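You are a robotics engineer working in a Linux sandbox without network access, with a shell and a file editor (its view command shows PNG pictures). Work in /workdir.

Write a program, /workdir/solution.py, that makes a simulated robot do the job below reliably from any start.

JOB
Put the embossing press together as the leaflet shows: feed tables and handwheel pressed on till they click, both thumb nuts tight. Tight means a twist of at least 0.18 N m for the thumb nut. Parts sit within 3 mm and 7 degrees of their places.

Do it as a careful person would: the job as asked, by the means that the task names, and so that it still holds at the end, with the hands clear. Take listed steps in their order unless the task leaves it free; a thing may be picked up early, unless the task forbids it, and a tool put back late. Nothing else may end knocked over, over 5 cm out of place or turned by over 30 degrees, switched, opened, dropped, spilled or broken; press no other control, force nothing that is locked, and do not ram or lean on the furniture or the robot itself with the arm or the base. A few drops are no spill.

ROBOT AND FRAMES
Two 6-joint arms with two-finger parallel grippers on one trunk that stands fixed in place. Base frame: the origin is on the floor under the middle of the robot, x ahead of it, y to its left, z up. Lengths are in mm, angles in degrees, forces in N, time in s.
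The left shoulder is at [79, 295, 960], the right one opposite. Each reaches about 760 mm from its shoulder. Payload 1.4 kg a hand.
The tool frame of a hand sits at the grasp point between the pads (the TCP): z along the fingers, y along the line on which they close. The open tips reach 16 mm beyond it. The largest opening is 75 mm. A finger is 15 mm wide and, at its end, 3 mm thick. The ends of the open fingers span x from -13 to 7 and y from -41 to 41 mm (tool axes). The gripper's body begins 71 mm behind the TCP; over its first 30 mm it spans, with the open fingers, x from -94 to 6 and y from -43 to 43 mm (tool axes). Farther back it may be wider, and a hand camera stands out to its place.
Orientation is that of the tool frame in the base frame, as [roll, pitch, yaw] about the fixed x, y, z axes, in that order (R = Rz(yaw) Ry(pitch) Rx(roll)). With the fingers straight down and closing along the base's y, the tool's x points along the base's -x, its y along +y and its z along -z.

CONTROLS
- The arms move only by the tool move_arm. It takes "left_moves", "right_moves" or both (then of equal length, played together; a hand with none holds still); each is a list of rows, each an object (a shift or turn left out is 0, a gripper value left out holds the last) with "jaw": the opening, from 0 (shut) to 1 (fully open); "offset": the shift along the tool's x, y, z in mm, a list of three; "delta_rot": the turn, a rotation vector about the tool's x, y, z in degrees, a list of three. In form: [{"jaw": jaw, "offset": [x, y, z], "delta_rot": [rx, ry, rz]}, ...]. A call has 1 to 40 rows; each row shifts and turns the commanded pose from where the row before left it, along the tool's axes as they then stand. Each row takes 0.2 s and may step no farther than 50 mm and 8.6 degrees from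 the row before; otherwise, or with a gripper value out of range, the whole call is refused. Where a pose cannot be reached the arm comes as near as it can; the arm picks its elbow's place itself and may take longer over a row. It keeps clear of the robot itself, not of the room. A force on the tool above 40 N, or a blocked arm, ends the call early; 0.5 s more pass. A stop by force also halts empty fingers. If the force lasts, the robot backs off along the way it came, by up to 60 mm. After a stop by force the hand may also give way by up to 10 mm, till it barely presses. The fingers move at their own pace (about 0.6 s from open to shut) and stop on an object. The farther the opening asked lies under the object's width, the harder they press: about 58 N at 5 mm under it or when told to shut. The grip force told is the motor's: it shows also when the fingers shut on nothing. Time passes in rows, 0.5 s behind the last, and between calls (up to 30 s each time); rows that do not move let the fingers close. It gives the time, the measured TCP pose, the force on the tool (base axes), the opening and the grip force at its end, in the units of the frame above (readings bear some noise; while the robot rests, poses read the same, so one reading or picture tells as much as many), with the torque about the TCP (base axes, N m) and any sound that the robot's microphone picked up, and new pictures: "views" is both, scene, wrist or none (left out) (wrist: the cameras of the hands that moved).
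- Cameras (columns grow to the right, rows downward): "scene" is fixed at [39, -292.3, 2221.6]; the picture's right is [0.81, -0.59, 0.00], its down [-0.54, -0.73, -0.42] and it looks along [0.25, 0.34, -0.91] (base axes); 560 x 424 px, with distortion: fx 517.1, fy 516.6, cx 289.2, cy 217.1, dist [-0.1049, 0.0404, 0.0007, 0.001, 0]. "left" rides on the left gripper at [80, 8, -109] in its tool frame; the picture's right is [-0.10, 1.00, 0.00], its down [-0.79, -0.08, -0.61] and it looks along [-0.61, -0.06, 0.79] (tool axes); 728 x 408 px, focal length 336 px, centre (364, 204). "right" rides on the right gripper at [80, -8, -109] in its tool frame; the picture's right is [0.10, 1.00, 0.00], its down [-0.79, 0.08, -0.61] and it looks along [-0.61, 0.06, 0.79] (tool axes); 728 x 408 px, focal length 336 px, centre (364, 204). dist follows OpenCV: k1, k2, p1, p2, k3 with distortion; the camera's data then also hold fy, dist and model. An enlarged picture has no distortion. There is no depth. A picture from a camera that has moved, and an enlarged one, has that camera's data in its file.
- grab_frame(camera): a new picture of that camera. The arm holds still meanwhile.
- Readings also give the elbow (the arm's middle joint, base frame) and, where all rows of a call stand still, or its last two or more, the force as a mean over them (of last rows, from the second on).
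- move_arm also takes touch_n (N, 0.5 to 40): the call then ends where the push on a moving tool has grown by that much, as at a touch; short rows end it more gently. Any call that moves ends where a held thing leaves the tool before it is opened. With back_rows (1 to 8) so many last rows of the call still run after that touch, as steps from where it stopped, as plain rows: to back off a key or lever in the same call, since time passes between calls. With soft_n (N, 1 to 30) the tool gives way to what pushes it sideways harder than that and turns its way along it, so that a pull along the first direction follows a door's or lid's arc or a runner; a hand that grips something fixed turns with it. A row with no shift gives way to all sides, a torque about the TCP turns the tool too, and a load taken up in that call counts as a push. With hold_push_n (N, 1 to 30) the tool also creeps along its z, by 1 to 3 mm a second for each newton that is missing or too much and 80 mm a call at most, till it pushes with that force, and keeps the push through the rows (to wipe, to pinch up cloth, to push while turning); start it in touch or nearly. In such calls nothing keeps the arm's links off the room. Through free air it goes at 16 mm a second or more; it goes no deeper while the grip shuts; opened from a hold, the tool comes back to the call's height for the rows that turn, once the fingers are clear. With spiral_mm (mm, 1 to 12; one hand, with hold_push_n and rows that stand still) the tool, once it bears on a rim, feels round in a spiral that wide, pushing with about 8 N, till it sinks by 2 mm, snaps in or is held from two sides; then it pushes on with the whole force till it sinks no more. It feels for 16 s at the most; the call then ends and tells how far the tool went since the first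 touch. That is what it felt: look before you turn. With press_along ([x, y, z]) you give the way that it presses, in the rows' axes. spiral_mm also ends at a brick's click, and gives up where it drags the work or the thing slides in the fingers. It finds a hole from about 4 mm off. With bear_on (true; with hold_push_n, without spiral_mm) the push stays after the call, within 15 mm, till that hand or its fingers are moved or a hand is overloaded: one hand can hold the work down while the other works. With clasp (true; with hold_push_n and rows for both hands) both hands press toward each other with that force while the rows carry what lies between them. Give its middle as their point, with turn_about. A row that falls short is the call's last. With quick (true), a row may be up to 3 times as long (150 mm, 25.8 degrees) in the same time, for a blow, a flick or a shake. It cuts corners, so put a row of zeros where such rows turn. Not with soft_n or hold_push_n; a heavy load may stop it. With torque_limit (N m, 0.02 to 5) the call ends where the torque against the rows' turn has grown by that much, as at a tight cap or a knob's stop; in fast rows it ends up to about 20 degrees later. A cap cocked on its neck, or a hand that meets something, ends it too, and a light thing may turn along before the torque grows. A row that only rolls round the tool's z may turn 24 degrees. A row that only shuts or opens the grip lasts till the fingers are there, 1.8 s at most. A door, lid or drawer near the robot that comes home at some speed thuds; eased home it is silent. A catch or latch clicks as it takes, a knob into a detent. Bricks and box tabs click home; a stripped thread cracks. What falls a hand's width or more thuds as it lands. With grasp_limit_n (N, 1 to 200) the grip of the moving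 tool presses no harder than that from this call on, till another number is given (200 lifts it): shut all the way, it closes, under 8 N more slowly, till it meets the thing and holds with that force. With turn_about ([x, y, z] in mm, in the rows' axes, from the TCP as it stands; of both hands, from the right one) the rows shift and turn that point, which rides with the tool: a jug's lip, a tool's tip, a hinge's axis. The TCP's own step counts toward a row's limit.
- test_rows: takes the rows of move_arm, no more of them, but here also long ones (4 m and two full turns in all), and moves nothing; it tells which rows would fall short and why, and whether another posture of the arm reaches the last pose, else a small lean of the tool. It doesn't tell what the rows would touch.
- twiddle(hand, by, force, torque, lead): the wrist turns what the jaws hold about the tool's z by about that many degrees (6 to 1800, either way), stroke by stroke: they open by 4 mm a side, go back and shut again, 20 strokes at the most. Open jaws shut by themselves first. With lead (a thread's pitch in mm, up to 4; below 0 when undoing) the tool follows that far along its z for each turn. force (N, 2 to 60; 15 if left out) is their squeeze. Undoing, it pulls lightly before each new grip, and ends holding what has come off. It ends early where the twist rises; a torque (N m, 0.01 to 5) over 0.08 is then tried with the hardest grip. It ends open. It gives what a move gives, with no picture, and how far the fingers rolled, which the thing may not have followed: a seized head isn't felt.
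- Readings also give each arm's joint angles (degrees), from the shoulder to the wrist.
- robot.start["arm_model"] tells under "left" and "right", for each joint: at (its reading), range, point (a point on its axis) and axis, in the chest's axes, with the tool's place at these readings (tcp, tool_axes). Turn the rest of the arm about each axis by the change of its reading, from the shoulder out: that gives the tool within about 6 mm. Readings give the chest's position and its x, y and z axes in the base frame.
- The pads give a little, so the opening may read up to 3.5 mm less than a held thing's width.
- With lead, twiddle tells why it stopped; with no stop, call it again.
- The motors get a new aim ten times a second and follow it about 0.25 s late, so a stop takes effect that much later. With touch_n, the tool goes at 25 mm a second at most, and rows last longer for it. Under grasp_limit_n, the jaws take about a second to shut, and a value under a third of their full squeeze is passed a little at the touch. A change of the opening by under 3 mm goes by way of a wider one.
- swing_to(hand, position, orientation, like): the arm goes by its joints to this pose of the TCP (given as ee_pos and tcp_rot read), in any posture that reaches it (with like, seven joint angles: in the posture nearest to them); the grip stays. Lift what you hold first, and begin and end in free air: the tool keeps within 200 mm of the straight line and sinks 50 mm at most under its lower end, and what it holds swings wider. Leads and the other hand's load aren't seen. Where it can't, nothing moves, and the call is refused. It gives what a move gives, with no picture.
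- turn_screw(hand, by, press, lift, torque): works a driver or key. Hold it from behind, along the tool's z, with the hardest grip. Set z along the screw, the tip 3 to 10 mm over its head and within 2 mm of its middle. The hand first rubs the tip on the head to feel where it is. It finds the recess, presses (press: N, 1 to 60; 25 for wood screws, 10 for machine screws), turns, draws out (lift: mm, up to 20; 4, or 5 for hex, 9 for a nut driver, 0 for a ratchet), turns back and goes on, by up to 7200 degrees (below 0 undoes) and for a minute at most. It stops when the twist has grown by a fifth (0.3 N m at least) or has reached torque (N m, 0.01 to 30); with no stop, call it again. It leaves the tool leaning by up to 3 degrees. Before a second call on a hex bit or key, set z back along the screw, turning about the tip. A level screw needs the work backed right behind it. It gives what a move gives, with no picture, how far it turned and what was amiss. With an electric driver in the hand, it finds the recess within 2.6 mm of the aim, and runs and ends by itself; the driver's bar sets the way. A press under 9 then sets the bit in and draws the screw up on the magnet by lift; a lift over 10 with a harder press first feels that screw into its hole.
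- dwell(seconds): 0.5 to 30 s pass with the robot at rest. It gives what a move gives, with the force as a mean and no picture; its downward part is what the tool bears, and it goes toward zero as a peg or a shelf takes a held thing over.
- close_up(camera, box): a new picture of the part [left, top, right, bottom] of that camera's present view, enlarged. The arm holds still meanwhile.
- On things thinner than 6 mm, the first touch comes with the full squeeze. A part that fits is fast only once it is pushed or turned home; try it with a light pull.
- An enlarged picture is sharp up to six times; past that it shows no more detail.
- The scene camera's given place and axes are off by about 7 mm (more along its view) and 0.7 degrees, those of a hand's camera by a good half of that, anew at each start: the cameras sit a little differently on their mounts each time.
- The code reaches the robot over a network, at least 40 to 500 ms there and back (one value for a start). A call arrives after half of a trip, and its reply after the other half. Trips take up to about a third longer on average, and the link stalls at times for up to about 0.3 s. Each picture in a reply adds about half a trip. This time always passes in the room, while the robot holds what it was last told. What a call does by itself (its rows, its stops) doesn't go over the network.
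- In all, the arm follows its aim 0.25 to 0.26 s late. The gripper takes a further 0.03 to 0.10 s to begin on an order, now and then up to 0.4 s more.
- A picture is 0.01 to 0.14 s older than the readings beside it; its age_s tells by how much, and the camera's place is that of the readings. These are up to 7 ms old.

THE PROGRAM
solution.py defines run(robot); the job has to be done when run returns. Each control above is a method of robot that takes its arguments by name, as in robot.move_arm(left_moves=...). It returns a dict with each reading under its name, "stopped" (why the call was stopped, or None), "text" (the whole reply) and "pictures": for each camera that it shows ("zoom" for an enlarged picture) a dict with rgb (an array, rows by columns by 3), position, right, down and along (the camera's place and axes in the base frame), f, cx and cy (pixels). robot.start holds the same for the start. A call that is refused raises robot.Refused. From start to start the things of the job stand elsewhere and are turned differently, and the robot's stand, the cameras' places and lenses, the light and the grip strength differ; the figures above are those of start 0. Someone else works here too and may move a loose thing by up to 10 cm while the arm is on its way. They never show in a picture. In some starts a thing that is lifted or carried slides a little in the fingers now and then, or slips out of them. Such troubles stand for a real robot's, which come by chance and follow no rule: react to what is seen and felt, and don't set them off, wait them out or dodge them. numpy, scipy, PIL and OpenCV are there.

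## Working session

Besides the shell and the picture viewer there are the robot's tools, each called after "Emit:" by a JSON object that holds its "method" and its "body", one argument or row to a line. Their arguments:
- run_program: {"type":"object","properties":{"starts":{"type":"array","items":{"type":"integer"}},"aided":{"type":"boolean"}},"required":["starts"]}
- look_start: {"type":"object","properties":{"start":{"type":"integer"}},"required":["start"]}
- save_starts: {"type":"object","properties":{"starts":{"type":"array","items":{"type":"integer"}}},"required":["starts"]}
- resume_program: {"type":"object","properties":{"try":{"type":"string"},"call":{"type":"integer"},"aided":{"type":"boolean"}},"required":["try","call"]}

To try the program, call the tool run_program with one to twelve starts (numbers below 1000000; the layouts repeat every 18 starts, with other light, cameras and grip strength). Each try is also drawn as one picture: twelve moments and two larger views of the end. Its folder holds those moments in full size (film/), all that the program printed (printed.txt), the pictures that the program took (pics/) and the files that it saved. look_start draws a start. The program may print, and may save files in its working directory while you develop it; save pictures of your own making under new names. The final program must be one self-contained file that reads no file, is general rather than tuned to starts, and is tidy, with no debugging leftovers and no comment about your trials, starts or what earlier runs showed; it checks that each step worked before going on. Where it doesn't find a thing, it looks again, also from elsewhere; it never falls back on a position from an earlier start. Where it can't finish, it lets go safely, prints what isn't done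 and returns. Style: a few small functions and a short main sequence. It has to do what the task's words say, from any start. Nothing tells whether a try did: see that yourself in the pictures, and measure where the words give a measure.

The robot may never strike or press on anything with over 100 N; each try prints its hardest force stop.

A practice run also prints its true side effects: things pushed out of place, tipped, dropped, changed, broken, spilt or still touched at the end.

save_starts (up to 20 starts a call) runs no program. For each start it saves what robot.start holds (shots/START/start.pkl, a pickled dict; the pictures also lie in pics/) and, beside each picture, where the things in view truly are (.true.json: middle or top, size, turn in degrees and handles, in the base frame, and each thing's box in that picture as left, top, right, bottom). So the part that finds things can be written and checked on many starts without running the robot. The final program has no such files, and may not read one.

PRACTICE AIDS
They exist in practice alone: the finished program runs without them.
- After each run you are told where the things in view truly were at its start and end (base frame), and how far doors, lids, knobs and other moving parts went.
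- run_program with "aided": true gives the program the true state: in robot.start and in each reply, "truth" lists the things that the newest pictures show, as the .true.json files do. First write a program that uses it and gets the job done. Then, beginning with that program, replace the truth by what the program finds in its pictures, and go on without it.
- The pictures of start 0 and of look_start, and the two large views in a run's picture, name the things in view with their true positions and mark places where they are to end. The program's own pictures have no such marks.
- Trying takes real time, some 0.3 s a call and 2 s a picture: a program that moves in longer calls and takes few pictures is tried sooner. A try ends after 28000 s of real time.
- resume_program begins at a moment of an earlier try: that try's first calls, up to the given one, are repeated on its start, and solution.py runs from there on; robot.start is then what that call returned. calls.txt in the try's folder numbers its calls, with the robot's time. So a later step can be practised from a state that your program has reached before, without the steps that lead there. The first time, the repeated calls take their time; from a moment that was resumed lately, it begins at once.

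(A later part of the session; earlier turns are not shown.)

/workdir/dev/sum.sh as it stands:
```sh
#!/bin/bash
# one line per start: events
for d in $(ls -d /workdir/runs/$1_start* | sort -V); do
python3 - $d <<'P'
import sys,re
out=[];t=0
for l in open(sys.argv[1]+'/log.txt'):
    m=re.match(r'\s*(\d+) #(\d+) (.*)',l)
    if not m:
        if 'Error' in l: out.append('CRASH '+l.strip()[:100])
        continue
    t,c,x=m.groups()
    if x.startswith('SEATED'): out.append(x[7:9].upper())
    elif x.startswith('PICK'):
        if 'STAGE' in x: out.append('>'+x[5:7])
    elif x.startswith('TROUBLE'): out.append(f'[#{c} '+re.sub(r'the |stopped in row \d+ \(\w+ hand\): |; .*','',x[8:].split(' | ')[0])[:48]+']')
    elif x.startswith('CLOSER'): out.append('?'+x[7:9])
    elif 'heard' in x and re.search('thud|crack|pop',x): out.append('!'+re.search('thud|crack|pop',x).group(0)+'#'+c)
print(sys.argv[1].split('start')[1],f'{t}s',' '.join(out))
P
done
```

```bash
cd /workdir; for s in 226 236 237; do echo "== $s"; a=$(grep -n 'RETIGHTEN$' runs/023_start$s/log.txt | head -1 | cut -d: -f1); b=$(grep -n 'RETIGHTENED' runs/023_start$s/log.txt | tail -1 | cut -d: -f1); sed -n "${a},${b}p" runs/023_start$s/log.txt | grep -E "f 1 None|height|f 2[0-9] None|SEATED|RETIG" | awk '{ if ($3=="f") print $2, "f", $4, "tq", $9, "roll", $13; else print }' | cut -c1-100 | tr '\n' ';' ; echo; done; bash dev/sum.sh 023 | cut -c1-700
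```

```text
== 226
  1242 #596 RETIGHTEN;  1252 #602     height 0.95;#608 f 1 tq 0.05] roll -110.05;  1263 #609     height 0.45;#612 f 1 tq 0.36] roll -109.14;#613 f 1 tq 0.41] roll -108.57;#614 f 1 tq 0.37] roll -108.04;#615 f 1 tq 0.42] roll -107.35;#616 f 1 tq 0.42] roll -106.59;#617 f 1 tq 0.43] roll -105.89;#621 f 20 tq 0.08] roll 41.76;  1285 #623     height 0.87;#629 f 1 tq -0.02] roll -111.35;  1298 #630     height 0.59;#633 f 1 tq 0.37] roll -109.79;#634 f 1 tq 0.32] roll -109.29;#635 f 1 tq 0.44] roll -108.67;  1311 #638 RETIGHTENED;
== 236
  1649 #720 RETIGHTEN;  1655 #723     height 1.0;#729 f 1 tq -0.09] roll -107.13;  1669 #730     height 0.27;#733 f 1 tq 0.28] roll -106.73;#734 f 1 tq 0.35] roll -106.29;#735 f 1 tq 0.48] roll -105.72;  1689 #741     height 1.71;#747 f 1 tq 0.0] roll -111.85;  1703 #748     height 1.36;#751 f 1 tq 0.28] roll -112.08;#752 f 1 tq 0.36] roll -111.56;#753 f 1 tq 0.39] roll -111.06;#754 f 1 tq 0.43] roll -110.29;  1719 #757 RETIGHTENED;
== 237
  1153 #625 RETIGHTEN;  1159 #628     height 0.27;#634 f 1 tq -0.07] roll -108.34;  1170 #635     height 0.73;#638 f 1 tq 0.33] roll -108.18;#639 f 1 tq 0.3] roll -107.83;#640 f 1 tq 0.38] roll -107.43;#641 f 1 tq 0.45] roll -106.94;#645 f 20 tq 0.03] roll 39.25;  1187 #647     height 1.02;#653 f 1 tq -0.03] roll -110.71;  1199 #654     height 0.33;#657 f 1 tq 0.32] roll -109.75;#658 f 1 tq 0.32] roll -109.09;#659 f 1 tq 0.34] roll -108.26;#660 f 1 tq 0.35] roll -107.44;#661 f 1 tq 0.37] roll -106.86;#662 f 1 tq 0.34] roll -106.07;#663 f 1 tq 0.34] roll -105.38;#664 f 1 tq 0.38] roll -104.73;#665 f 1 tq 0.41] roll -103.99;#666 f 1 tq 0.36] roll -103.25;#667 f 1 tq 0.39] roll -102.78;#668 f 1 tq 0.37] roll -102.23;#669 f 1 tq 0.37] roll -101.37;#670 f 1 tq 0.36] roll -100.39;#671 f 1 tq 0.43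] roll -99.95;  1222 #674 RETIGHTENED;
226 1381s ?wh ?nu >fr >fr TA TA ST BL BL BR BR NU NU WH
227 1531s >fr TA TA !pop#207 ST BL BL BR BR NU NU [#638 thumb nut does not show on its stud] [#679 thumb nut does not show on its stud] [#719 thumb nut does not show on its stud] [#755 thumb nut does not show on its stud]
228 2125s ?nu ?br ?wh ?bl >fr >fr >fr >fr >fr >fr >fr >fr >fr TA >ta TA >fr >fr >fr >fr >fr >fr >fr >fr >fr ST BL BL BR BR [#694 nut lies otherwise than it seemed] NU >nu [#815 nut is not where it was] >nu [#834 nut is not where it was] >nu [#853 nut is not where it was] >nu NU [#1013 thumb nut does not show on its stud] [#1032 thumb nut does not show on its stud] [#1048 thumb nut does not show on its stud] [#1064 thumb nut does not show on its stud]
229 1452s ?wh >fr >fr TA TA >bl [#206 block is not where it was] >fr ST BL BL BR BR NU NU [#625 thumb nut does not show on its stud] WH
230 1616s ?bl ?br ?wh ?bl >fr TA TA ST BL >bl BL BR BR NU NU [#754 thumb nut does not show on its stud] WH
231 1306s ?ta ?wh >fr TA TA ST BL >bl BL BR BR NU NU [#588 thumb nut does not show on its stud] [#604 thumb nut does not show on its stud] [#620 thumb nut does not show on its stud] [#636 thumb nut does not show on its stud]
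232 3283s ?ta ?nu ?wh ?wh >fr TA TA ST [#262 block is not where it was] ?bl BL >bl [#399 block does not sit right] [#404 no block can be reached] ?bl ?bl ?bl ?bl [#562 no block was found] ?bl ?bl ?bl ?bl ?bl [#722 no block was found] ?bl ?bl [#864 no block was found] ?bl ?bl ?bl ?bl [#1016 no block was found] ?bl ?bl ?bl ?bl ?bl [#1162 no block was found] ?bl ?bl ?bl ?bl [#1313 no block was found] ?bl ?bl ?bl ?bl ?bl [#1481 no block was found] ?bl ?bl ?bl ?bl ?bl ?bl [#1633 no block was found] ?bl ?bl [#1774 no block was found] ?bl [#1913 no block was found] ?bl ?bl ?bl ?bl [#2068 no block was found]
233 2555s ?br ?bl ?wh TA TA >fr ST BL BL BR [#358 no bridge was found] ?br [#433 no bridge was found] ?br [#498 no bridge was found] ?br [#564 no bridge was found] ?br [#634 no bridge was found] ?br [#699 no bridge was found] ?br [#765 no bridge was found] ?br [#834 no bridge was found] ?br [#899 no bridge was found] ?br [#965 no bridge was found] ?br [#1035 no bridge was found] ?br [#1100 no bridge was found] ?br [#1166 no bridge was found] ?br [#1236 no bridge was found] ?br [#1302 no bridge was found] ?br [#1368 no bridge was found]
234 1596s ?wh ?ta >fr TA [#188 left hand is held up] [#219 left hand is held up] [#239 table is not where it was] TA >fr >fr >fr >fr >fr >fr >fr >fr >fr ST BL BL BR BR NU >nu [#707 nut lies otherwise than it seemed] >nu NU [#856 thumb nut does not show on its stud] [#878 thumb nut does not show on its stud] [#894 thumb nut does not show on its stud] [#909 thumb nut does not show on its stud]
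236 1801s ?br ?wh ?wh >fr >fr >fr >fr >fr TA TA >fr ST BL >bl BL BR >br BR NU NU WH
237 1277s ?wh >fr TA TA >fr ST BL >bl [#242 block is not where it was] BL BR BR NU >nu NU WH
241 1392s ?wh ?wh >bl >fr TA TA ST BL BL BR BR NU NU WH
```

```bash
cd /workdir; cat dev/dbg.py | cut -c1-220
```

```text
import pickle, time, os, traceback
np.set_printoptions(precision=1, suppress=True, linewidth=190)
LOG = open("log.txt", "w")
START = int(os.getcwd().split("start")[-1]) if "start" in os.getcwd() else 0
NOW, TRUTH, COUNT, CALLS, SC = [0.0], {}, [0], [0], []
NAMES = {'press frame': 'frame', 'steel roller': 'steel', 'brass roller': 'brass', 'bearing block': 'block', 'bridge bar': 'bridge', 'feed table': 'table', 'thumb nut': 'nut', 'handwheel': 'wheel', 'grey kit board': 'boa
def log(*a): print(f"{NOW[0]:6.0f} #{CALLS[0]}", *[round(float(x), 2) if isinstance(x, (float, np.floating)) else x for x in a], file=LOG, flush=True)
def six(g): return np.r_[g[:3], np.degrees(g[3:])]
def ypr(T): return np.r_[T[:3, 3], np.degrees(np.arctan2(T[1, 0], T[0, 0])), np.degrees(np.arccos(np.clip(T[2, 2], -1, 1)))]
def true(kind, T):
    c = apply(T, SHAPES[kind].corners); c = (c.min(0) + c.max(0)) / 2
    L = TRUTH.get(kind)
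    if not L: return ""
    t = min(L, key=lambda t: np.linalg.norm(c - t["centre"]))
    return f"true{t['centre']} y{t['yaw']} t{t['tilt']} err{c - t['centre']}"
def rel(kind, T, F):
    """measured minus true, of a part relative to the frame, in the frame's axes"""
    if not TRUTH.get(kind) or not TRUTH.get("frame"): return ""
    mid = lambda k, T: (apply(T, SHAPES[k].corners).min(0) + apply(T, SHAPES[k].corners).max(0)) / 2
    c, f = mid(kind, T), mid("frame", F); tf = TRUTH["frame"][0]
    t = min(TRUTH[kind], key=lambda t: np.linalg.norm(c - f - np.array(t["centre"]) + tf["centre"]))
    yaw = np.degrees(np.arctan2(F[1, 0], F[0, 0])); yaw += (tf["yaw"] - yaw + 90) % 180 - 90
    return f"relerr{(c - f) @ F[:3, :3] - (np.array(t['centre']) - tf['centre']) @ turn('z', yaw)[:3, :3]}"
def draw(view, items, tag, **extra):
    im = view.rgb[:, :, ::-1].copy()
    for i, (shape, T) in enumerate(items):
        for u in view.edges(shape, T, [x for j, x in enumerate(items) if j != i])[1]:
            cv2.circle(im, (int(round(u[0] * 8)), int(round(u[1] * 8))), 4, [(0, 0, 255), (0, 255, 0), (0, 255, 255)][i % 3], -1, cv2.LINE_AA, 3)
    COUNT[0] += 1
    name = f"o{COUNT[0]:03d}_{tag}"
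    cv2.imwrite(name + ".jpg", im[::-1, ::-1], [1, 90])
    sc = SC[0]
    pickle.dump(dict(png=cv2.imencode(".png", view.rgb)[1], f=view.f, cx=view.centre[0] + .5, cy=view.centre[1] + .5, eye=view.eye, tool=view.screens[0][1], width=view.width,
                     items=[T for _, T in items], board=sc.board.T, frame=sc.frame.T, loose=[(p.kind, p.T, p.grip) for p in sc.loose], seated=[(p.kind, p.seat) for p in sc.seated],
                     truth=dict(TRUTH), **extra), open(name + ".pkl", "wb"))
    return name
class Proxy:
    def __init__(self, robot): self.r, self.start, self.Refused = robot, robot.start, robot.Refused; self.take(robot.start)
    def take(self, reply):
        NOW[0] = reply.get("t", NOW[0]); new = {}
        for t in reply.get("truth") or []:
            if t["name"] in NAMES: new.setdefault(NAMES[t["name"]], []).append(t)
        TRUTH.update(new)
        for line in reply["text"].splitlines():
            if line.startswith("heard") or "out of reach" in line: log("   !!", line[:150])
        if reply.get("stopped"): log("   !! stopped", reply["stopped"])
        return reply
    def __getattr__(self, name):
        def call(**k):
            CALLS[0] += 1
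            try: return self.take(getattr(self.r, name)(**k))
            except self.Refused as e: log("   !! refused", name, e); raise
        return call
def wrap(owner, name):
    def deco(f):
        old = owner[name] if isinstance(owner, dict) else getattr(owner, name)
        new = lambda *a, **k: f(old, *a, **k)
        owner.__setitem__(name, new) if isinstance(owner, dict) else setattr(owner, name, new)
    return deco
G = globals(); LAST = [None]
def kind_of(shape): return next((k for k, s in SHAPES.items() if s is shape), "frame")
@wrap(Scene, "__init__")
def _(old, self, robot): SC.append(self); old(self, Proxy(robot))
@wrap(Hand, "look")
def _(old, self, points=None, *a):
    v = LAST[0] = old(self, points, *a); v.width = self.width
    if points is None: log("look", self.side, draw(v, SC[0].things(), "wide"), self.q)
    return v
@wrap(G, "spot_board")
def _(old, view):
    f = old(view); log("board", f.score, f.count, ypr(f.T), true("board", f.T)); return f
@wrap(G, "recognise")
def _(old, view, name, shape, place, board, known):
    t = time.process_time(); f = old(view, name, shape, place, board, known)
    log("recognise", name, place, "->", f.score, f.count, ypr(f.T), true(name, f.T), draw(view, [(shape, f.T)], "r_" + name, place=place, score=f.score), f"{time.process_time() - t:.1f}s"); return f
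@wrap(G, "belief")
def _(old, *a):
    r = old(*a)
    if r > 0.25: log("   plausible", r)
    return r
@wrap(Scene, "look_closer")
def _(old, self, kind, place): log("CLOSER", kind, place); old(self, kind, place)
@wrap(G, "locate")
def _(old, view, shape, T, reach, screens=(), *a):
    t = time.process_time(); f = old(view, shape, T, reach, screens, *a); k = kind_of(shape)
    log("locate", k, reach, f.score, f.count, "moved", six(gap(f.T, T)), true(k, f.T), draw(view, [(shape, f.T), *(screens if k == "frame" else [])], "l_" + k, start=T, reach=reach), f"{time.process_time() - t:.1f}s"); r
@wrap(G, "lettering")
def _(old, *a):
    r = old(*a); log("   lettering", r); return r
@wrap(Scene, "learn")
def _(old, self, hand, *a):
    old(self, hand, *a); log("   learn", hand.side, hand.bias, "board", ypr(self.board.T), "frame", self.frame.T is not None and ypr(self.frame.T))
@wrap(Scene, "search")
def _(old, self, *a):
    old(self, *a)
    for p in self.loose: log("   have", p.kind, ypr(p.T))
    log("   frame", ypr(self.frame.T), "rests", [T[:2, 3] for _, T in self.rests], "missing", [k for k in KIT if self.missing(k)])
def show(m): return f"{m.part.kind} {m.hand.side} cost {m.cost:.1f} w{m.grasp.width} tilt{m.grasp.tilt} skew{m.grasp.skew} from {ypr(m.start)} to {ypr(m.goal)} {'SEAT' if m.seat is not None else 'STAGE'}"
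@wrap(G, "pick")
def _(old, scene, move):
    log("PICK", show(move)); r = old(scene, move); h = move.hand
    log("   held width", h.width, "grip", six(gap(h.held.grip, inv(move.grasp.T))), "q", h.q); return r
@wrap(G, "plan_slide")
def _(old, scene, ignored=()):
    t = time.process_time(); r = old(scene, ignored); log("plan_slide", len(ignored), ypr(scene.frame.T), r[0], r[1] and show(r[1]), f"{time.process_time() - t:.1f}s"); return r
@wrap(G, "persist")
def _(old, scene, action, tries):
    return old(scene, lambda: watched(action), tries)
def watched(action):
    try: return action()
    except Exception as trouble:
        log("TROUBLE", trouble, "|", " < ".join(f.name for f in traceback.extract_tb(trouble.__traceback__)[::-1] if f.name not in ("<lambda>", "_")))
        if not isinstance(trouble, Trouble): log("Error", traceback.format_exc())
        raise
@wrap(G, "recover")
def _(old, scene): watched(lambda: old(scene))
@wrap(G, "withdraw")
def _(old, scene): old(scene); log("END", [h.parked for h in scene.hands])
@wrap(Fitting, "gauge")
def _(old, self, *a):
    g = self.part.grip
    try: old(self, *a)
    finally:
        T = self.hand.pose @ self.part.grip; F = self.scene.frame.T
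        log("  gauge", self.part.kind, "grip moved", six(gap(self.part.grip, g)), "in seat axes", six(gap(inv(F) @ T, self.seat)), rel(self.part.kind, T, F), "w", self.hand.width)
@wrap(Fitting, "height")
def _(old, self, *a):
    r = old(self, *a); log("    height", r); return r
FITS = [None]
@wrap(G, "best")
def _(old, fits): FITS[0] = old(fits); return FITS[0]
@wrap(Fitting, "sight")
def _(old, self, *a):
    r = old(self, *a); F = self.scene.frame.T; f = FITS[0]
    log("  sight", self.part.kind, f.score, f.count, "in seat axes", six(gap(inv(F) @ f.T, self.seat)), rel(self.part.kind, f.T, F), draw(LAST[0], [(self.part.shape, f.T)], "s_" + self.part.kind)); return r
@wrap(Scene, "seat")
def _(old, self, part, seat): old(self, part, seat); log("SEATED", part.kind)
@wrap(Hand, "land")
def _(old, self, T, *a, **k):
    try: old(self, T, *a, **k)
    finally: log("    land", self.side, six(gap(T, self.pose)))
@wrap(Hand, "follow")
def _(old, self, aims=(), opening=None, rest=0, **k):
    r = old(self, aims, opening, rest, **k)
    if VERBOSE[0]: log("      f", len(aims), opening, "tq", np.round(self.torque, 2).tolist(), "z", self.pose[2, 3], "roll", self.q[5], "lag", six(gap(self.aim, self.read)), "w", self.width)
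    return r
VERBOSE = [False]
```

```bash
cd /workdir; for s in 228 234 236; do echo "== $s"; grep -E "plan_slide 0|have " runs/023_start$s/log.txt | head -32 | cut -c1-200; done
```

```text
== 228
   242 #154    have brass [408.2 203.5 779.1  91.8   1.5]
   242 #154    have table [260.3  46.6 780.4 123.2   0.8]
   242 #154    have table [ 214.7  224.5  777.4 -175.3    6.8]
   242 #154    have steel [343.1 201.5 779.5 -88.7   1.7]
   242 #154    have block [225.1 -32.1 768.9  82.6  12.1]
   242 #154    have nut [ 291.7 -191.9  776.5  -49.1   19.8]
   242 #154    have nut [ 228.9 -169.   770.9  -78.2   29.7]
   242 #154    have wheel [ 345.  -236.6  788.4  -88.2    2.2]
   242 #154    have block [399.6 -87.3 774.1   8.1   2. ]
   242 #154    have bridge [ 428.2 -184.   777.2   92.     0.9]
   242 #154 plan_slide 0 [380.2  10.2 766.2 -88.    0.3] 4.29 frame right cost 0.1 w11.9 tilt0 skew0 from [380.2  10.2 766.2 -88.    0.3] to [382.4  26.  765.6 -72.9   0. ] STAGE 3.7s
   280 #172 plan_slide 0 [379.2  18.3 766.6 -72.1   0.3] 4.15 frame right cost 0.1 w11.9 tilt0 skew0 from [379.2  18.3 766.6 -72.1   0.3] to [382.4  26.  765.6 -72.9   0. ] STAGE 3.2s
   309 #188 plan_slide 0 [378.8  16.1 766.1 -71.6   0.2] 4.16 frame right cost 0.1 w11.9 tilt0 skew0 from [378.8  16.1 766.1 -71.6   0.2] to [382.4  26.  765.6 -72.9   0. ] STAGE 3.7s
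   338 #204 plan_slide 0 [379.5  15.9 767.1 -72.4   0.3] 4.16 frame right cost 0.1 w11.9 tilt0 skew0 from [379.5  15.9 767.1 -72.4   0.3] to [382.4  26.  765.6 -72.9   0. ] STAGE 3.6s
   367 #220 plan_slide 0 [379.9  14.8 766.6 -71.2   0.4] 4.17 frame right cost 0.1 w11.9 tilt0 skew0 from [379.9  14.8 766.6 -71.2   0.4] to [382.4  26.  765.6 -72.9   0. ] STAGE 3.6s
   396 #236 plan_slide 0 [379.6  13.7 766.6 -72.2   0.4] 4.17 frame right cost 0.1 w11.9 tilt0 skew0 from [379.6  13.7 766.6 -72.2   0.4] to [382.4  26.  765.6 -72.9   0. ] STAGE 3.8s
   425 #252 plan_slide 0 [378.1  13.1 767.  -72.5   0.1] 4.17 frame right cost 0.1 w11.9 tilt0 skew0 from [378.1  13.1 767.  -72.5   0.1] to [382.4  26.  765.6 -72.9   0. ] STAGE 3.5s
   453 #268 plan_slide 0 [380.1  14.5 766.4 -72.5   0.3] 4.16 frame right cost 0.1 w11.9 tilt0 skew0 from [380.1  14.5 766.4 -72.5   0.3] to [382.4  26.  765.6 -72.9   0. ] STAGE 3.6s
   483 #284 plan_slide 0 [380.3  15.  766.5 -72.2   0.3] 4.16 frame right cost 0.1 w11.9 tilt0 skew0 from [380.3  15.  766.5 -72.2   0.3] to [382.4  26.  765.6 -72.9   0. ] STAGE 3.4s
   659 #377 plan_slide 0 [379.6  12.9 767.3 -72.    0. ] 0.51 frame right cost 0.1 w11.9 tilt0 skew0 from [379.6  12.9 767.3 -72.    0. ] to [368.4  25.5 765.6 -72.9   0. ] STAGE 0.8s
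   694 #396 plan_slide 0 [368.8  17.3 767.2 -72.8   0.1] 0.47 frame right cost 0.0 w11.9 tilt0 skew0 from [368.8  17.3 767.2 -72.8   0.1] to [368.4  25.5 765.6 -72.9   0. ] STAGE 0.8s
   718 #412 plan_slide 0 [369.2  17.3 767.  -73.1   0.2] 0.47 frame right cost 0.1 w11.9 tilt0 skew0 from [369.2  17.3 767.  -73.1   0.2] to [368.4  25.5 765.6 -72.9   0. ] STAGE 0.8s
   743 #428 plan_slide 0 [368.5  17.  767.3 -73.2   0.1] 0.47 frame right cost 0.0 w11.9 tilt0 skew0 from [368.5  17.  767.3 -73.2   0.1] to [368.4  25.5 765.6 -72.9   0. ] STAGE 0.8s
   767 #444 plan_slide 0 [368.9  16.9 767.3 -73.1   0.2] 0.47 frame right cost 0.0 w11.9 tilt0 skew0 from [368.9  16.9 767.3 -73.1   0.2] to [368.4  25.5 765.6 -72.9   0. ] STAGE 0.8s
   792 #460 plan_slide 0 [368.2  16.8 767.3 -72.2   0.1] 0.47 frame right cost 0.1 w11.9 tilt0 skew0 from [368.2  16.8 767.3 -72.2   0.1] to [368.4  25.5 765.6 -72.9   0. ] STAGE 0.8s
   815 #476 plan_slide 0 [368.4  16.4 767.3 -72.9   0.2] 0.47 frame right cost 0.1 w11.9 tilt0 skew0 from [368.4  16.4 767.3 -72.9   0.2] to [368.4  25.5 765.6 -72.9   0. ] STAGE 0.8s
   840 #492 plan_slide 0 [368.7  16.2 767.  -72.8   0.3] 0.47 frame right cost 0.1 w11.9 tilt0 skew0 from [368.7  16.2 767.  -72.8   0.3] to [368.4  25.5 765.6 -72.9   0. ] STAGE 0.8s
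   866 #509 plan_slide 0 [369.1  15.3 767.1 -72.9   0.1] 0.47 frame right cost 0.0 w11.9 tilt0 skew0 from [369.1  15.3 767.1 -72.9   0.1] to [368.4  25.5 765.6 -72.9   0. ] STAGE 0.9s
  1174 #700    have nut [ 290.2 -190.4  774.9 -110.8    1.3]
  1174 #700    have nut [ 228.9 -169.   770.9  -78.2   29.7]
  1174 #700    have wheel [ 345.  -236.6  788.4  -88.2    2.2]
  1505 #827    have wheel [ 345.  -236.6  788.4  -88.2    2.2]
== 234
   170 #132    have brass [501.7 295.1 779.9  89.9   1.6]
   170 #132    have table [362.5 139.3 781.   84.    0.7]
   170 #132    have steel [438.5 295.4 779.8 -90.2   1.2]
   170 #132    have bridge [509.2 -92.2 777.2  90.4   0.4]
   170 #132    have nut [387.6 -53.1 775.7   1.4   2. ]
   170 #132    have nut [ 503.2 -193.8  771.5    7.1   29.5]
   170 #132    have block [ 384.8 -207.5  768.7   88.9    1.1]
   170 #132    have wheel [ 426.1 -143.7  789.   -90.     1.2]
   170 #132    have block [532.1  17.9 774.7 163.3   1. ]
   170 #132    have table [302.6 326.5 778.7 -84.3  11.4]
   170 #132 plan_slide 0 [471.1 103.2 766.7 -89.8   0.5] 15.21 frame left cost 0.1 w11.9 tilt0 skew0 from [471.1 103.2 766.7 -89.8   0.5] to [ 471.7  131.7  766.2 -104.7    0. ] STAGE 2.7s
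   200 #148 plan_slide 0 [ 469.2  129.3  767.5 -104.4    0.6] 8.6 None 1.4s
   292 #203    have brass [501.7 295.1 779.9  89.9   1.6]
   292 #203    have table [348.4 213.1 780.6 -14.1   0. ]
   292 #203    have steel [438.5 295.4 779.8 -90.2   1.2]
   292 #203    have bridge [509.2 -92.2 777.2  90.4   0.4]
   292 #203    have nut [387.6 -53.1 775.7   1.4   2. ]
   292 #203    have nut [ 503.2 -193.8  771.5    7.1   29.5]
   292 #203    have block [ 384.8 -207.5  768.7   88.9    1.1]
   292 #203    have wheel [ 426.1 -143.7  789.   -90.     1.2]
   292 #203    have block [532.1  17.9 774.7 163.3   1. ]
   342 #234    have brass [501.7 295.1 779.9  89.9   1.6]
   342 #234    have table [349.7 -94.8 780.6 -59.7   0. ]
   342 #234    have steel [438.5 295.4 779.8 -90.2   1.2]
   342 #234    have bridge [509.2 -92.2 777.2  90.4   0.4]
   342 #234    have nut [387.6 -53.1 775.7   1.4   2. ]
   342 #234    have nut [ 503.2 -193.8  771.5    7.1   29.5]
   342 #234    have block [ 384.8 -207.5  768.7   88.9    1.1]
   342 #234    have wheel [ 426.1 -143.7  789.   -90.     1.2]
   342 #234    have block [532.1  17.9 774.7 163.3   1. ]
   367 #251    have brass [501.7 295.1 779.9  89.9   1.6]
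   367 #251    have steel [438.5 295.4 779.8 -90.2   1.2]
== 236
   220 #120    have brass [610.3 146.8 779.1  91.2   4.7]
   220 #120    have table [ 463.9  213.7  780.2 -160.8    0.7]
   220 #120    have table [ 418.9 -140.2  777.9  -77.7    9.6]
   220 #120    have steel [544.8 146.2 779.1 -89.    2. ]
   220 #120    have nut [411.8  58.1 768.7   4.3   0.8]
   220 #120    have nut [ 597.2 -174.4  774.8   13.7    1.6]
   220 #120    have block [ 469.3 -356.6  769.2    8.1   89.7]
   220 #120    have block [ 457.9 -293.4  773.8   83.6    0.5]
   220 #120    have wheel [ 547.  -296.   788.2  -89.3    1.5]
   220 #120    have bridge [ 593.3 -368.   771.2  158.4    1.9]
   220 #120 plan_slide 0 [ 592.8  -41.4  767.5 -110.4    0.7] 27.79 frame right cost 3.1 w11.9 tilt-30 skew0 from [ 592.8  -41.4  767.5 -110.4    0.7] to [482.9 -34.3 765.4 -88.8   0. ] STAGE 1.8s
   259 #136 plan_slide 0 [499.7 -35.6 767.3 -89.8   0.5] 27.26 frame right cost 0.9 w11.9 tilt-10 skew0 from [499.7 -35.6 767.3 -89.8   0.5] to [482.9 -34.3 765.4 -88.8   0. ] STAGE 1.5s
   291 #152 plan_slide 0 [495.6 -34.8 767.7 -90.    0.7] 27.24 frame right cost 0.5 w11.9 tilt-10 skew0 from [495.6 -34.8 767.7 -90.    0.7] to [482.9 -34.3 765.4 -88.8   0. ] STAGE 1.4s
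   320 #168 plan_slide 0 [492.7 -34.3 767.7 -89.8   0.7] 27.23 frame right cost 0.4 w11.9 tilt-10 skew0 from [492.7 -34.3 767.7 -89.8   0.7] to [482.9 -34.3 765.4 -88.8   0. ] STAGE 1.4s
   352 #184 plan_slide 0 [490.6 -33.  767.9 -89.5   0.7] 27.22 frame right cost 0.4 w11.9 tilt-10 skew0 from [490.6 -33.  767.9 -89.5   0.7] to [482.9 -34.3 765.4 -88.8   0. ] STAGE 1.5s
   385 #201 plan_slide 0 [488.8 -32.  768.  -89.5   0.7] 26.54 None 1.3s
   500 #255 plan_slide 0 [489.1 -34.3 768.3 -90.    1.2] 5.17 frame right cost 0.4 w11.9 tilt-10 skew0 from [489.1 -34.3 768.3 -90.    1.2] to [470.  -90.5 765.4 -73.8   0. ] STAGE 0.5s
   534 #272 plan_slide 0 [473.4 -74.9 767.5 -74.4   0.7] 4.78 None 0.3s
```

```bash
cd /workdir; for s in 228 234 236 232; do echo "== $s"; grep -E "carry miss|plan_slide 0|locate frame 25" runs/023_start$s/log.txt | head -18 | cut -c1-190; done
```

```text
== 228
   242 #154 plan_slide 0 [380.2  10.2 766.2 -88.    0.3] 4.29 frame right cost 0.1 w11.9 tilt0 skew0 from [380.2  10.2 766.2 -88.    0.3] to [382.4  26.  765.6 -72.9   0. ] STAGE 3.7s
   268 #164       carry miss [ 5.6  6.  -6.   0.4 -0.8 -0.5] lag [ 3.9 21.1 38.1  7.1 -0.6 -0.2] w 11.9
   269 #165       carry miss [ 0.9  0.3 -6.2 -0.2 -0.1 -0. ] lag [-3.2 15.5 33.   6.1  0.5 -0.3] w 11.8
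   280 #172 locate frame 25 0.75 1348 moved [ 4.8 -0.9 -3.1  0.5 -1.2  0.3] true[378.0, 7.0, 814.0] y-74.0 t0 err[ 1.1 11.3  0.7] o088_l_frame 0.3s
   280 #172 plan_slide 0 [379.2  18.3 766.6 -72.1   0.3] 4.15 frame right cost 0.1 w11.9 tilt0 skew0 from [379.2  18.3 766.6 -72.1   0.3] to [382.4  26.  765.6 -72.9   0. ] STAGE 3.2s
   297 #180       carry miss [ 6.3  6.6 -5.5  0.7 -1.  -0.3] lag [ 4.8 21.9 39.   7.3 -0.9 -0.3] w 11.9
   298 #181       carry miss [ 0.8 -0.2 -7.5  0.1 -0.1 -0.1] lag [-3.8 14.6 32.1  6.3  0.7 -0.3] w 11.8
   309 #188 locate frame 25 0.75 1358 moved [ 5.1 -2.5 -4.6  0.9 -1.3  0.9] true[377.0, 6.0, 814.0] y-74.0 t0 err[ 1.8 10.1  0.4] o090_l_frame 0.4s
   309 #188 plan_slide 0 [378.8  16.1 766.1 -71.6   0.2] 4.16 frame right cost 0.1 w11.9 tilt0 skew0 from [378.8  16.1 766.1 -71.6   0.2] to [382.4  26.  765.6 -72.9   0. ] STAGE 3.7s
   327 #196       carry miss [ 4.8  7.4 -5.8  0.7 -1.2 -0.2] lag [ 2.9 22.3 37.6  7.2 -1.  -0.3] w 12.1
   328 #197       carry miss [ 1.   0.8 -6.  -0.2 -0.3 -0.2] lag [-5.2 16.1 32.6  5.7  0.5 -0.3] w 12.0
   338 #204 locate frame 25 0.75 1382 moved [ 4.9 -1.3 -2.5  0.7 -1.7  0.2] true[379.0, 5.0, 814.0] y-75.0 t0 err[ 0.5 10.9  1.2] o092_l_frame 0.4s
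   338 #204 plan_slide 0 [379.5  15.9 767.1 -72.4   0.3] 4.16 frame right cost 0.1 w11.9 tilt0 skew0 from [379.5  15.9 767.1 -72.4   0.3] to [382.4  26.  765.6 -72.9   0. ] STAGE 3.6s
   355 #212       carry miss [ 5.9  8.3 -5.9  0.6 -1.  -0.1] lag [ 5.  24.2 38.   7.3 -0.9 -0.1] w 12.0
   356 #213       carry miss [-0.   0.8 -7.3  0.1 -0.2 -0.2] lag [-4.9 17.6 31.5  6.2  0.5 -0.2] w 11.9
   367 #220 locate frame 25 0.75 1359 moved [ 5.  -1.2 -3.9  1.  -1.5  1.4] true[379.0, 4.0, 814.0] y-74.0 t0 err[ 0.9 10.8  0.8] o094_l_frame 0.4s
   367 #220 plan_slide 0 [379.9  14.8 766.6 -71.2   0.4] 4.17 frame right cost 0.1 w11.9 tilt0 skew0 from [379.9  14.8 766.6 -71.2   0.4] to [382.4  26.  765.6 -72.9   0. ] STAGE 3.6s
   384 #228       carry miss [ 4.8  8.7 -7.   1.1 -1.5 -0.3] lag [ 2.9 23.3 36.9  7.5 -1.3 -0.5] w 11.9
== 234
   170 #132 plan_slide 0 [471.1 103.2 766.7 -89.8   0.5] 15.21 frame left cost 0.1 w11.9 tilt0 skew0 from [471.1 103.2 766.7 -89.8   0.5] to [ 471.7  131.7  766.2 -104.7    0. ] STAGE 2.7s
   191 #140       carry miss [ 3.4  3.7 -5.7  0.4 -0.  -0.3] lag [  8.3 -12.4  39.4  -4.7  -2.9  -0.3] w 12.0
   192 #141       carry miss [-1.6  0.5 -8.5  0.2  0.3  0.2] lag [  5.2 -13.3  32.8  -5.2  -2.7  -0.1] w 12.0
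   200 #148 locate frame 25 0.76 1495 moved [-1.1  2.4 -5.1  1.1  0.1  0.2] true[478.0, 127.0, 814.0] y-105.0 t0 err[-8.8  2.2  1.8] o092_l_frame 0.4s
   200 #148 plan_slide 0 [ 469.2  129.3  767.5 -104.4    0.6] 8.6 None 1.4s
   292 #203 locate frame 25 0.77 1376 moved [ 0.2 -1.7  0.3 -0.6 -0.1 -0.4] true[478.0, 127.0, 814.0] y-105.0 t0 err[-9.8  1.6  0.7] o099_l_frame 0.4s
   342 #234 locate frame 25 0.77 1282 moved [ 1.6  2.2  1.2 -0.  -0.1  0.3] true[478.0, 127.0, 814.0] y-105.0 t0 err[-9.4  3.1  1.8] o102_l_frame 0.3s
   356 #245 locate frame 25 0.77 1289 moved [ 0.4  1.5 -0.2  0.1  0.1  0.2] true[478.0, 127.0, 814.0] y-105.0 t0 err[-8.9  4.6  1.5] o104_l_frame 0.4s
   430 #292 plan_slide 0 [ 466.4  125.9  766.6 -104.5    0.3] 2.34 frame left cost 0.2 w11.9 tilt0 skew0 from [ 466.4  125.9  766.6 -104.5    0.3] to [360.   61.2 766.2 -74.7   0. ] STAGE 1.
   451 #302       carry miss [-16.3  -1.3  -5.9   0.4   3.2  -1.3] lag [  6.2 -32.1  40.4  -8.7  -3.4  -1.7] w 12.0
   452 #303       carry miss [-1.6 -0.4 -8.5  0.1  0.4  0.6] lag [ 25.2 -34.2  32.4  -9.6  -6.1  -0.2] w 11.9
   461 #310 locate frame 25 0.75 1384 moved [-2.5  2.7 -5.7  0.6  3.7  0.4] true[390.0, 64.0, 814.0] y-74.0 t0 err[-10.    1.2   1.2] o115_l_frame 0.5s
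   461 #310 plan_slide 0 [380.   65.2 766.9 -73.7   0.1] 1.69 frame left cost 0.2 w11.9 tilt0 skew0 from [380.   65.2 766.9 -73.7   0.1] to [360.   61.2 766.2 -74.7   0. ] STAGE 0.7s
   476 #319       carry miss [-15.2   0.4  -7.4   0.7   2.8  -1. ] lag [  5.3 -30.   38.5  -8.6  -3.4  -1.6] w 12.2
   477 #320       carry miss [-1.8 -0.8 -8.6  0.2  0.3  0.2] lag [ 22.3 -34.5  31.7  -9.6  -5.7  -0.7] w 12.1
   486 #327 locate frame 25 0.75 1380 moved [-0.1  4.1 -5.8  1.2  3.1  0.5] true[391.0, 63.0, 814.0] y-74.0 t0 err[-9.9  1.8  1.3] o117_l_frame 0.5s
   486 #327 plan_slide 0 [381.1  64.8 767.1 -73.5   0.2] 1.7 frame left cost 0.2 w11.9 tilt0 skew0 from [381.1  64.8 767.1 -73.5   0.2] to [360.   61.2 766.2 -74.7   0. ] STAGE 0.7s
   498 #335       carry miss [-15.6  -0.8  -4.9   0.7   3.2  -1.3] lag [  5.3 -31.6  39.8  -8.6  -3.1  -1.7] w 12.0
== 236
   220 #120 plan_slide 0 [ 592.8  -41.4  767.5 -110.4    0.7] 27.79 frame right cost 3.1 w11.9 tilt-30 skew0 from [ 592.8  -41.4  767.5 -110.4    0.7] to [482.9 -34.3 765.4 -88.8   0. ] STAG
   245 #128       carry miss [-10.6   1.3 -11.5  -0.7   2.1   1. ] lag [ 41.5  40.2  79.7  11.  -14.    0.4] w 11.8
   259 #136 locate frame 25 0.67 1504 moved [ 2.8  2.8 -4.5  0.3  1.6 -0. ] true[498.0, -40.0, 814.0] y-91.0 t0 err[1.6 4.4 1.4] o070_l_frame 0.4s
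   259 #136 plan_slide 0 [499.7 -35.6 767.3 -89.8   0.5] 27.26 frame right cost 0.9 w11.9 tilt-10 skew0 from [499.7 -35.6 767.3 -89.8   0.5] to [482.9 -34.3 765.4 -88.8   0. ] STAGE 1.5s
   277 #144       carry miss [-7.5  1.  -9.8 -0.9  1.1  0.5] lag [16.3 29.2 56.3  7.9 -7.2  0.6] w 11.9
   279 #145       carry miss [ -0.2  -0.1 -11.8  -0.   -0.1  -0. ] lag [25.1 28.8 42.7  8.5 -7.7  0.2] w 11.8
   291 #152 locate frame 25 0.65 1441 moved [ 3.4 -0.7 -7.2 -0.4  0.5 -0.7] true[493.0, -40.0, 814.0] y-92.0 t0 err[2.5 5.1 1.6] o072_l_frame 0.4s
   291 #152 plan_slide 0 [495.6 -34.8 767.7 -90.    0.7] 27.24 frame right cost 0.5 w11.9 tilt-10 skew0 from [495.6 -34.8 767.7 -90.    0.7] to [482.9 -34.3 765.4 -88.8   0. ] STAGE 1.4s
   308 #160       carry miss [-5.7 -0.2 -9.6 -0.6  0.7  0.3] lag [18.6 28.5 59.2  8.4 -7.9  0.4] w 11.7
   310 #161       carry miss [  0.1   0.2 -10.9   0.    0.   -0. ] lag [24.9 29.1 45.6  8.5 -7.6  0.1] w 11.6
   320 #168 locate frame 25 0.66 1435 moved [ 3.  -0.7 -6.3 -0.1  0.2 -0.6] true[490.0, -39.0, 814.0] y-91.0 t0 err[2.6 4.6 1.6] o074_l_frame 0.3s
   320 #168 plan_slide 0 [492.7 -34.3 767.7 -89.8   0.7] 27.23 frame right cost 0.4 w11.9 tilt-10 skew0 from [492.7 -34.3 767.7 -89.8   0.7] to [482.9 -34.3 765.4 -88.8   0. ] STAGE 1.4s
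   338 #176       carry miss [-4.  -0.3 -8.7 -0.9  0.3  0.4] lag [19.7 28.7 59.4  8.1 -8.1  0.5] w 11.9
   340 #177       carry miss [  0.2   0.  -10.4  -0.   -0.    0. ] lag [23.6 29.2 44.9  8.5 -7.2  0.3] w 11.9
   352 #184 locate frame 25 0.66 1451 moved [ 3.2 -0.  -5.6 -0.4 -0.1 -0.3] true[488.0, -38.0, 814.0] y-91.0 t0 err[2.5 4.9 1.9] o076_l_frame 0.4s
   352 #184 plan_slide 0 [490.6 -33.  767.9 -89.5   0.7] 27.22 frame right cost 0.4 w11.9 tilt-10 skew0 from [490.6 -33.  767.9 -89.5   0.7] to [482.9 -34.3 765.4 -88.8   0. ] STAGE 1.5s
   372 #193       carry miss [-2.2 -0.9 -8.9 -1.   0.2  0.5] lag [20.7 27.5 58.   7.9 -8.   0.6] w 12.1
   374 #194       carry miss [-2.4 -0.3 -8.7 -0.2  0.6  0.1] lag [20.1 28.4 45.2  8.3 -6.4  0.6] w 12.2
== 232
   195 #135 plan_slide 0 [515.4  77.7 766.5 -48.6   0.5] 18.35 frame left cost 0.5 w11.9 tilt-10 skew0 from [515.4  77.7 766.5 -48.6   0.5] to [ 477.3  108.4  766.4 -101.8    0. ] STAGE 0.9s
   212 #143       carry miss [-6.6 -0.3 -7.5 -0.1  1.3 -0.6] lag [ 14.2 -24.2  50.8  -7.3  -6.4  -0.8] w 12.2
   214 #144       carry miss [-1.2  0.  -7.8 -0.   0.5 -0. ] lag [ 20.1 -25.6  39.4  -7.4  -6.1  -0.8] w 12.2
   223 #151 locate frame 25 0.78 1446 moved [ 0.5  5.  -5.   0.   1.4 -0.5] true[480.0, 98.0, 814.0] y-105.0 t0 err[ 8.2 15.6  0.9] o085_l_frame 0.4s
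   223 #151 plan_slide 0 [ 488.2  113.6  766.8 -101.6    0.4] 15.39 None 0.4s
   349 #230 plan_slide 0 [ 483.8  110.9  766.1 -101.8    0.3] 13.7 None 0.4s
   414 #268 locate frame 25 0.69 1357 moved [ 6.7  2.3  0.6 -0.3  0.1  0.3] true[480.0, 98.0, 814.0] y-105.0 t0 err[11.8 17.1  1.6] o108_l_frame 0.6s
   640 #404 locate frame 25 0.71 1408 moved [ 0.1 -1.4  0.6 -0.7  0.  -0.1] true[480.0, 98.0, 814.0] y-105.0 t0 err[ 8.3 15.9  0.7] o156_l_frame 0.4s
   653 #409 locate frame 25 0.7 1385 moved [-0.4 -0.2 -0.3 -0.   0.   0. ] true[480.0, 98.0, 814.0] y-105.0 t0 err[ 8.  15.7  0.5] o157_l_frame 0.5s
   899 #567 locate frame 25 0.68 1417 moved [ 3.2  1.5  1.   0.2 -0.   0.3] true[480.0, 98.0, 814.0] y-105.0 t0 err[11.1 17.2  1.5] o259_l_frame 0.6s
  1150 #727 locate frame 25 0.71 1431 moved [-2.8 -0.9 -1.  -0.  -0.  -0.2] true[480.0, 98.0, 814.0] y-105.0 t0 err[ 8.3 16.3  0.5] o359_l_frame 0.6s
  1374 #869 locate frame 25 0.71 1424 moved [ 0.1  0.4 -0.5 -0.   0.1 -0. ] true[480.0, 98.0, 814.0] y-105.0 t0 err[ 8.4 16.7  0.1] o455_l_frame 0.6s
  1618 #1021 locate frame 25 0.71 1412 moved [ 0.1 -0.8 -0.1 -0.1 -0.  -0.1] true[480.0, 98.0, 814.0] y-105.0 t0 err[ 8.5 15.9 -0.1] o553_l_frame 0.6s
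  1833 #1167 locate frame 25 0.7 1372 moved [ 0.8  2.8  0.6  0.1 -0.1  0.4] true[480.0, 98.0, 814.0] y-105.0 t0 err[ 9.3 18.7  0.5] o643_l_frame 0.5s
  2077 #1318 locate frame 25 0.68 1425 moved [ 2.2 -1.3  1.3 -0.  -0.  -0.1] true[480.0, 98.0, 814.0] y-105.0 t0 err[11.5 17.4  1.7] o740_l_frame 0.6s
  2351 #1486 locate frame 25 0.71 1434 moved [-3.4 -0.7 -1.8  0.1  0.1 -0.3] true[480.0, 98.0, 814.0] y-105.0 t0 err[ 8.1 16.6  0. ] o848_l_frame 0.5s
  2593 #1638 locate frame 25 0.71 1433 moved [ 0.4 -0.3  0.5 -0.  -0.   0.1] true[480.0, 98.0, 814.0] y-105.0 t0 err[ 8.5 16.4  0.4] o938_l_frame 0.5s
  2813 #1779 locate frame 25 0.7 1381 moved [ 0.7  2.2 -0.  -0.  -0.1  0.3] true[480.0, 98.0, 814.0] y-105.0 t0 err[ 9.2 18.6  0.4] o1031_l_frame 0.5s
```

```bash
cd /workdir; grep -E "plan_slide|have |PICK|TROUBLE|SEATED|sight block" runs/023_start232/log.txt | head -70 | cut -c1-200
```

```text
   195 #135    have brass [614.3 268.2 781.3  93.9   2.4]
   195 #135    have table [415.  222.4 775.3 -85.    1. ]
   195 #135    have steel [550.  264.1 780.1 -86.9   9.3]
   195 #135    have bridge [ 634.9 -120.9  777.8   93.7    0.9]
   195 #135    have nut [ 587.  -305.9  769.6   17.6    0.6]
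   195 #135    have block [ 469.5 -166.   774.8  176.2    0.9]
   195 #135    have table [414.1 310.4 778.9 -93.5   9.4]
   195 #135    have nut [523.6 -68.7 775.8  15.7   1.9]
   195 #135    have block [628.1 -18.8 774.8   9.4   0.5]
   195 #135    have wheel [ 566.7 -173.2  789.4  -87.1    5.8]
   195 #135 plan_slide 0 [515.4  77.7 766.5 -48.6   0.5] 18.35 frame left cost 0.5 w11.9 tilt-10 skew0 from [515.4  77.7 766.5 -48.6   0.5] to [ 477.3  108.4  766.4 -101.8    0. ] STAGE 0.9s
   195 #135 plan_slide 4 [515.4  77.7 766.5 -48.6   0.5] 14.3 frame left cost 3.0 w11.9 tilt-30 skew0 from [515.4  77.7 766.5 -48.6   0.5] to [488.4 -87.3 766.4 -71.8   0. ] STAGE 0.5s
   195 #135 PICK frame left cost 0.5 w11.9 tilt-10 skew0 from [515.4  77.7 766.5 -48.6   0.5] to [ 477.3  108.4  766.4 -101.8    0. ] STAGE
   223 #151 plan_slide 0 [ 488.2  113.6  766.8 -101.6    0.4] 15.39 None 0.4s
   223 #151 plan_slide 4 [ 488.2  113.6  766.8 -101.6    0.4] 14.49 frame left cost 2.8 w11.9 tilt-30 skew0 from [ 488.2  113.6  766.8 -101.6    0.4] to [488.4 -87.3 766.4 -71.8   0. ] STAGE 0.5s
   223 #151 PICK table left cost 3.8 w40 tilt-20 skew0 from [414.1 310.4 778.9 -93.5   9.4] to [ 451.7  121.   794.  -101.6    0.4] SEAT
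   307 #204 SEATED table
   307 #204 PICK table left cost 4.9 w40 tilt-20 skew0 from [415.  222.4 775.3 -85.    1. ] to [ 521.1  104.2  793.9 -101.7    0.5] SEAT
   349 #230 SEATED table
   349 #230 plan_slide 0 [ 483.8  110.9  766.1 -101.8    0.3] 13.7 None 0.4s
   349 #230 plan_slide 4 [ 483.8  110.9  766.1 -101.8    0.3] 13.7 None 0.3s
   349 #230 PICK steel left cost 2.1 w28 tilt-10 skew0 from [550.  264.1 780.1 -86.9   2.8] to [ 483.7  110.7  796.3 -101.8    0.3] SEAT
   385 #254 SEATED steel
   385 #254 PICK block right cost 11.6 w21 tilt-30 skew0 from [ 469.5 -166.   774.8  176.2    0.9] to [474.6  63.4 811.   78.3   0.8] SEAT
   403 #262 TROUBLE the block is not where it was | look_before_picking < pick < install < watched
   457 #298    have brass [614.3 268.2 781.3  93.9   2.4]
   457 #298    have bridge [ 634.9 -120.9  777.8   93.7    0.9]
   457 #298    have nut [ 587.  -305.9  769.6   17.6    0.6]
   457 #298    have nut [523.6 -68.7 775.8  15.7   1.9]
   457 #298    have block [628.1 -18.8 774.8   9.4   0.5]
   457 #298    have wheel [ 566.7 -173.2  789.4  -87.1    5.8]
   457 #298    have block [ 502.  -110.7  774.8   -1.7    0.9]
   457 #298 PICK block right cost 11.8 w21 tilt-40 skew0 from [ 502.  -110.7  774.8   -1.7    0.9] to [ 481.6   65.9  811.9 -101.4    0.6] SEAT
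   504 #325   sight block 0.87 97 in seat axes [-0.3 -0.  -0.4  0.3  0.3 -0.1] relerr[-0.3  0.4 -1.7] o135_s_block
   504 #326   sight block 0.88 97 in seat axes [-0.3 -0.4 -0.1  0.4  0.2 -0.2] relerr[-0.3 -0.  -1.4] o137_s_block
   504 #326 SEATED block
   504 #326 PICK block right cost 15.0 w20 tilt-40 skew0 from [628.1 -18.8 774.8   9.4   0.5] to [473.7 -22.  774.7  78.6   0. ] STAGE
   540 #344 PICK block left cost 5.1 w21 tilt-20 skew0 from [ 473.7  -22.   774.7 -101.4    0. ] to [ 500.7  159.8  811.8 -101.4    0.6] SEAT
   595 #377   sight block 0.87 143 in seat axes [-0.1 -0.4  2.1  0.2 -7.7  0.3] relerr[ 0.9 -0.5 -1.3] o147_s_block
   606 #383   sight block 0.83 108 in seat axes [-0.  -0.4  2.   0.2 -8.1  0.3] relerr[ 0.9 -0.5 -1.4] o149_s_block
   617 #389   sight block 0.83 138 in seat axes [-0.2 -0.6  2.7  0.2 -7.4 -0.5] relerr[ 0.8 -0.8 -1.6] o151_s_block
   628 #395   sight block 0.83 144 in seat axes [-0.2 -0.7  2.7  0.1 -7.7  0. ] relerr[ 0.7 -0.8 -1.7] o153_s_block
   633 #399   sight block 0.72 117 in seat axes [ 0.1 -0.5  2.3 -0.2  8.5 -0.2] relerr[ 1.5 -0.5 -2.1] o155_s_block
   633 #399 TROUBLE the block does not sit right | confirm < settle_block < install < watched
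   640 #404    have brass [614.3 268.2 781.3  93.9   2.4]
   640 #404    have bridge [ 634.9 -120.9  777.8   93.7    0.9]
   640 #404    have nut [ 587.  -305.9  769.6   17.6    0.6]
   640 #404    have nut [523.6 -68.7 775.8  15.7   1.9]
   640 #404    have block [ 497.4  163.6  813.9 -101.7    9.5]
   640 #404    have wheel [ 566.7 -173.2  789.4  -87.1    5.8]
   640 #404 TROUBLE no block can be reached | choose < install < watched
   892 #562    have brass [614.3 268.2 781.3  93.9   2.4]
   892 #562    have bridge [ 634.9 -120.9  777.8   93.7    0.9]
   892 #562    have nut [ 587.  -305.9  769.6   17.6    0.6]
   892 #562    have nut [523.6 -68.7 775.8  15.7   1.9]
   892 #562    have wheel [ 566.7 -173.2  789.4  -87.1    5.8]
   892 #562 TROUBLE no block was found | choose < install < watched
  1142 #722    have brass [614.3 268.2 781.3  93.9   2.4]
  1142 #722    have bridge [ 634.9 -120.9  777.8   93.7    0.9]
  1142 #722    have nut [ 587.  -305.9  769.6   17.6    0.6]
  1142 #722    have nut [523.6 -68.7 775.8  15.7   1.9]
  1142 #722    have wheel [ 566.7 -173.2  789.4  -87.1    5.8]
  1142 #722 TROUBLE no block was found | choose < install < watched
  1366 #864    have brass [614.3 268.2 781.3  93.9   2.4]
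  1366 #864    have bridge [ 634.9 -120.9  777.8   93.7    0.9]
  1366 #864    have nut [ 587.  -305.9  769.6   17.6    0.6]
  1366 #864    have nut [523.6 -68.7 775.8  15.7   1.9]
  1366 #864    have wheel [ 566.7 -173.2  789.4  -87.1    5.8]
  1366 #864 TROUBLE no block was found | choose < install < watched
  1611 #1016    have brass [614.3 268.2 781.3  93.9   2.4]
```

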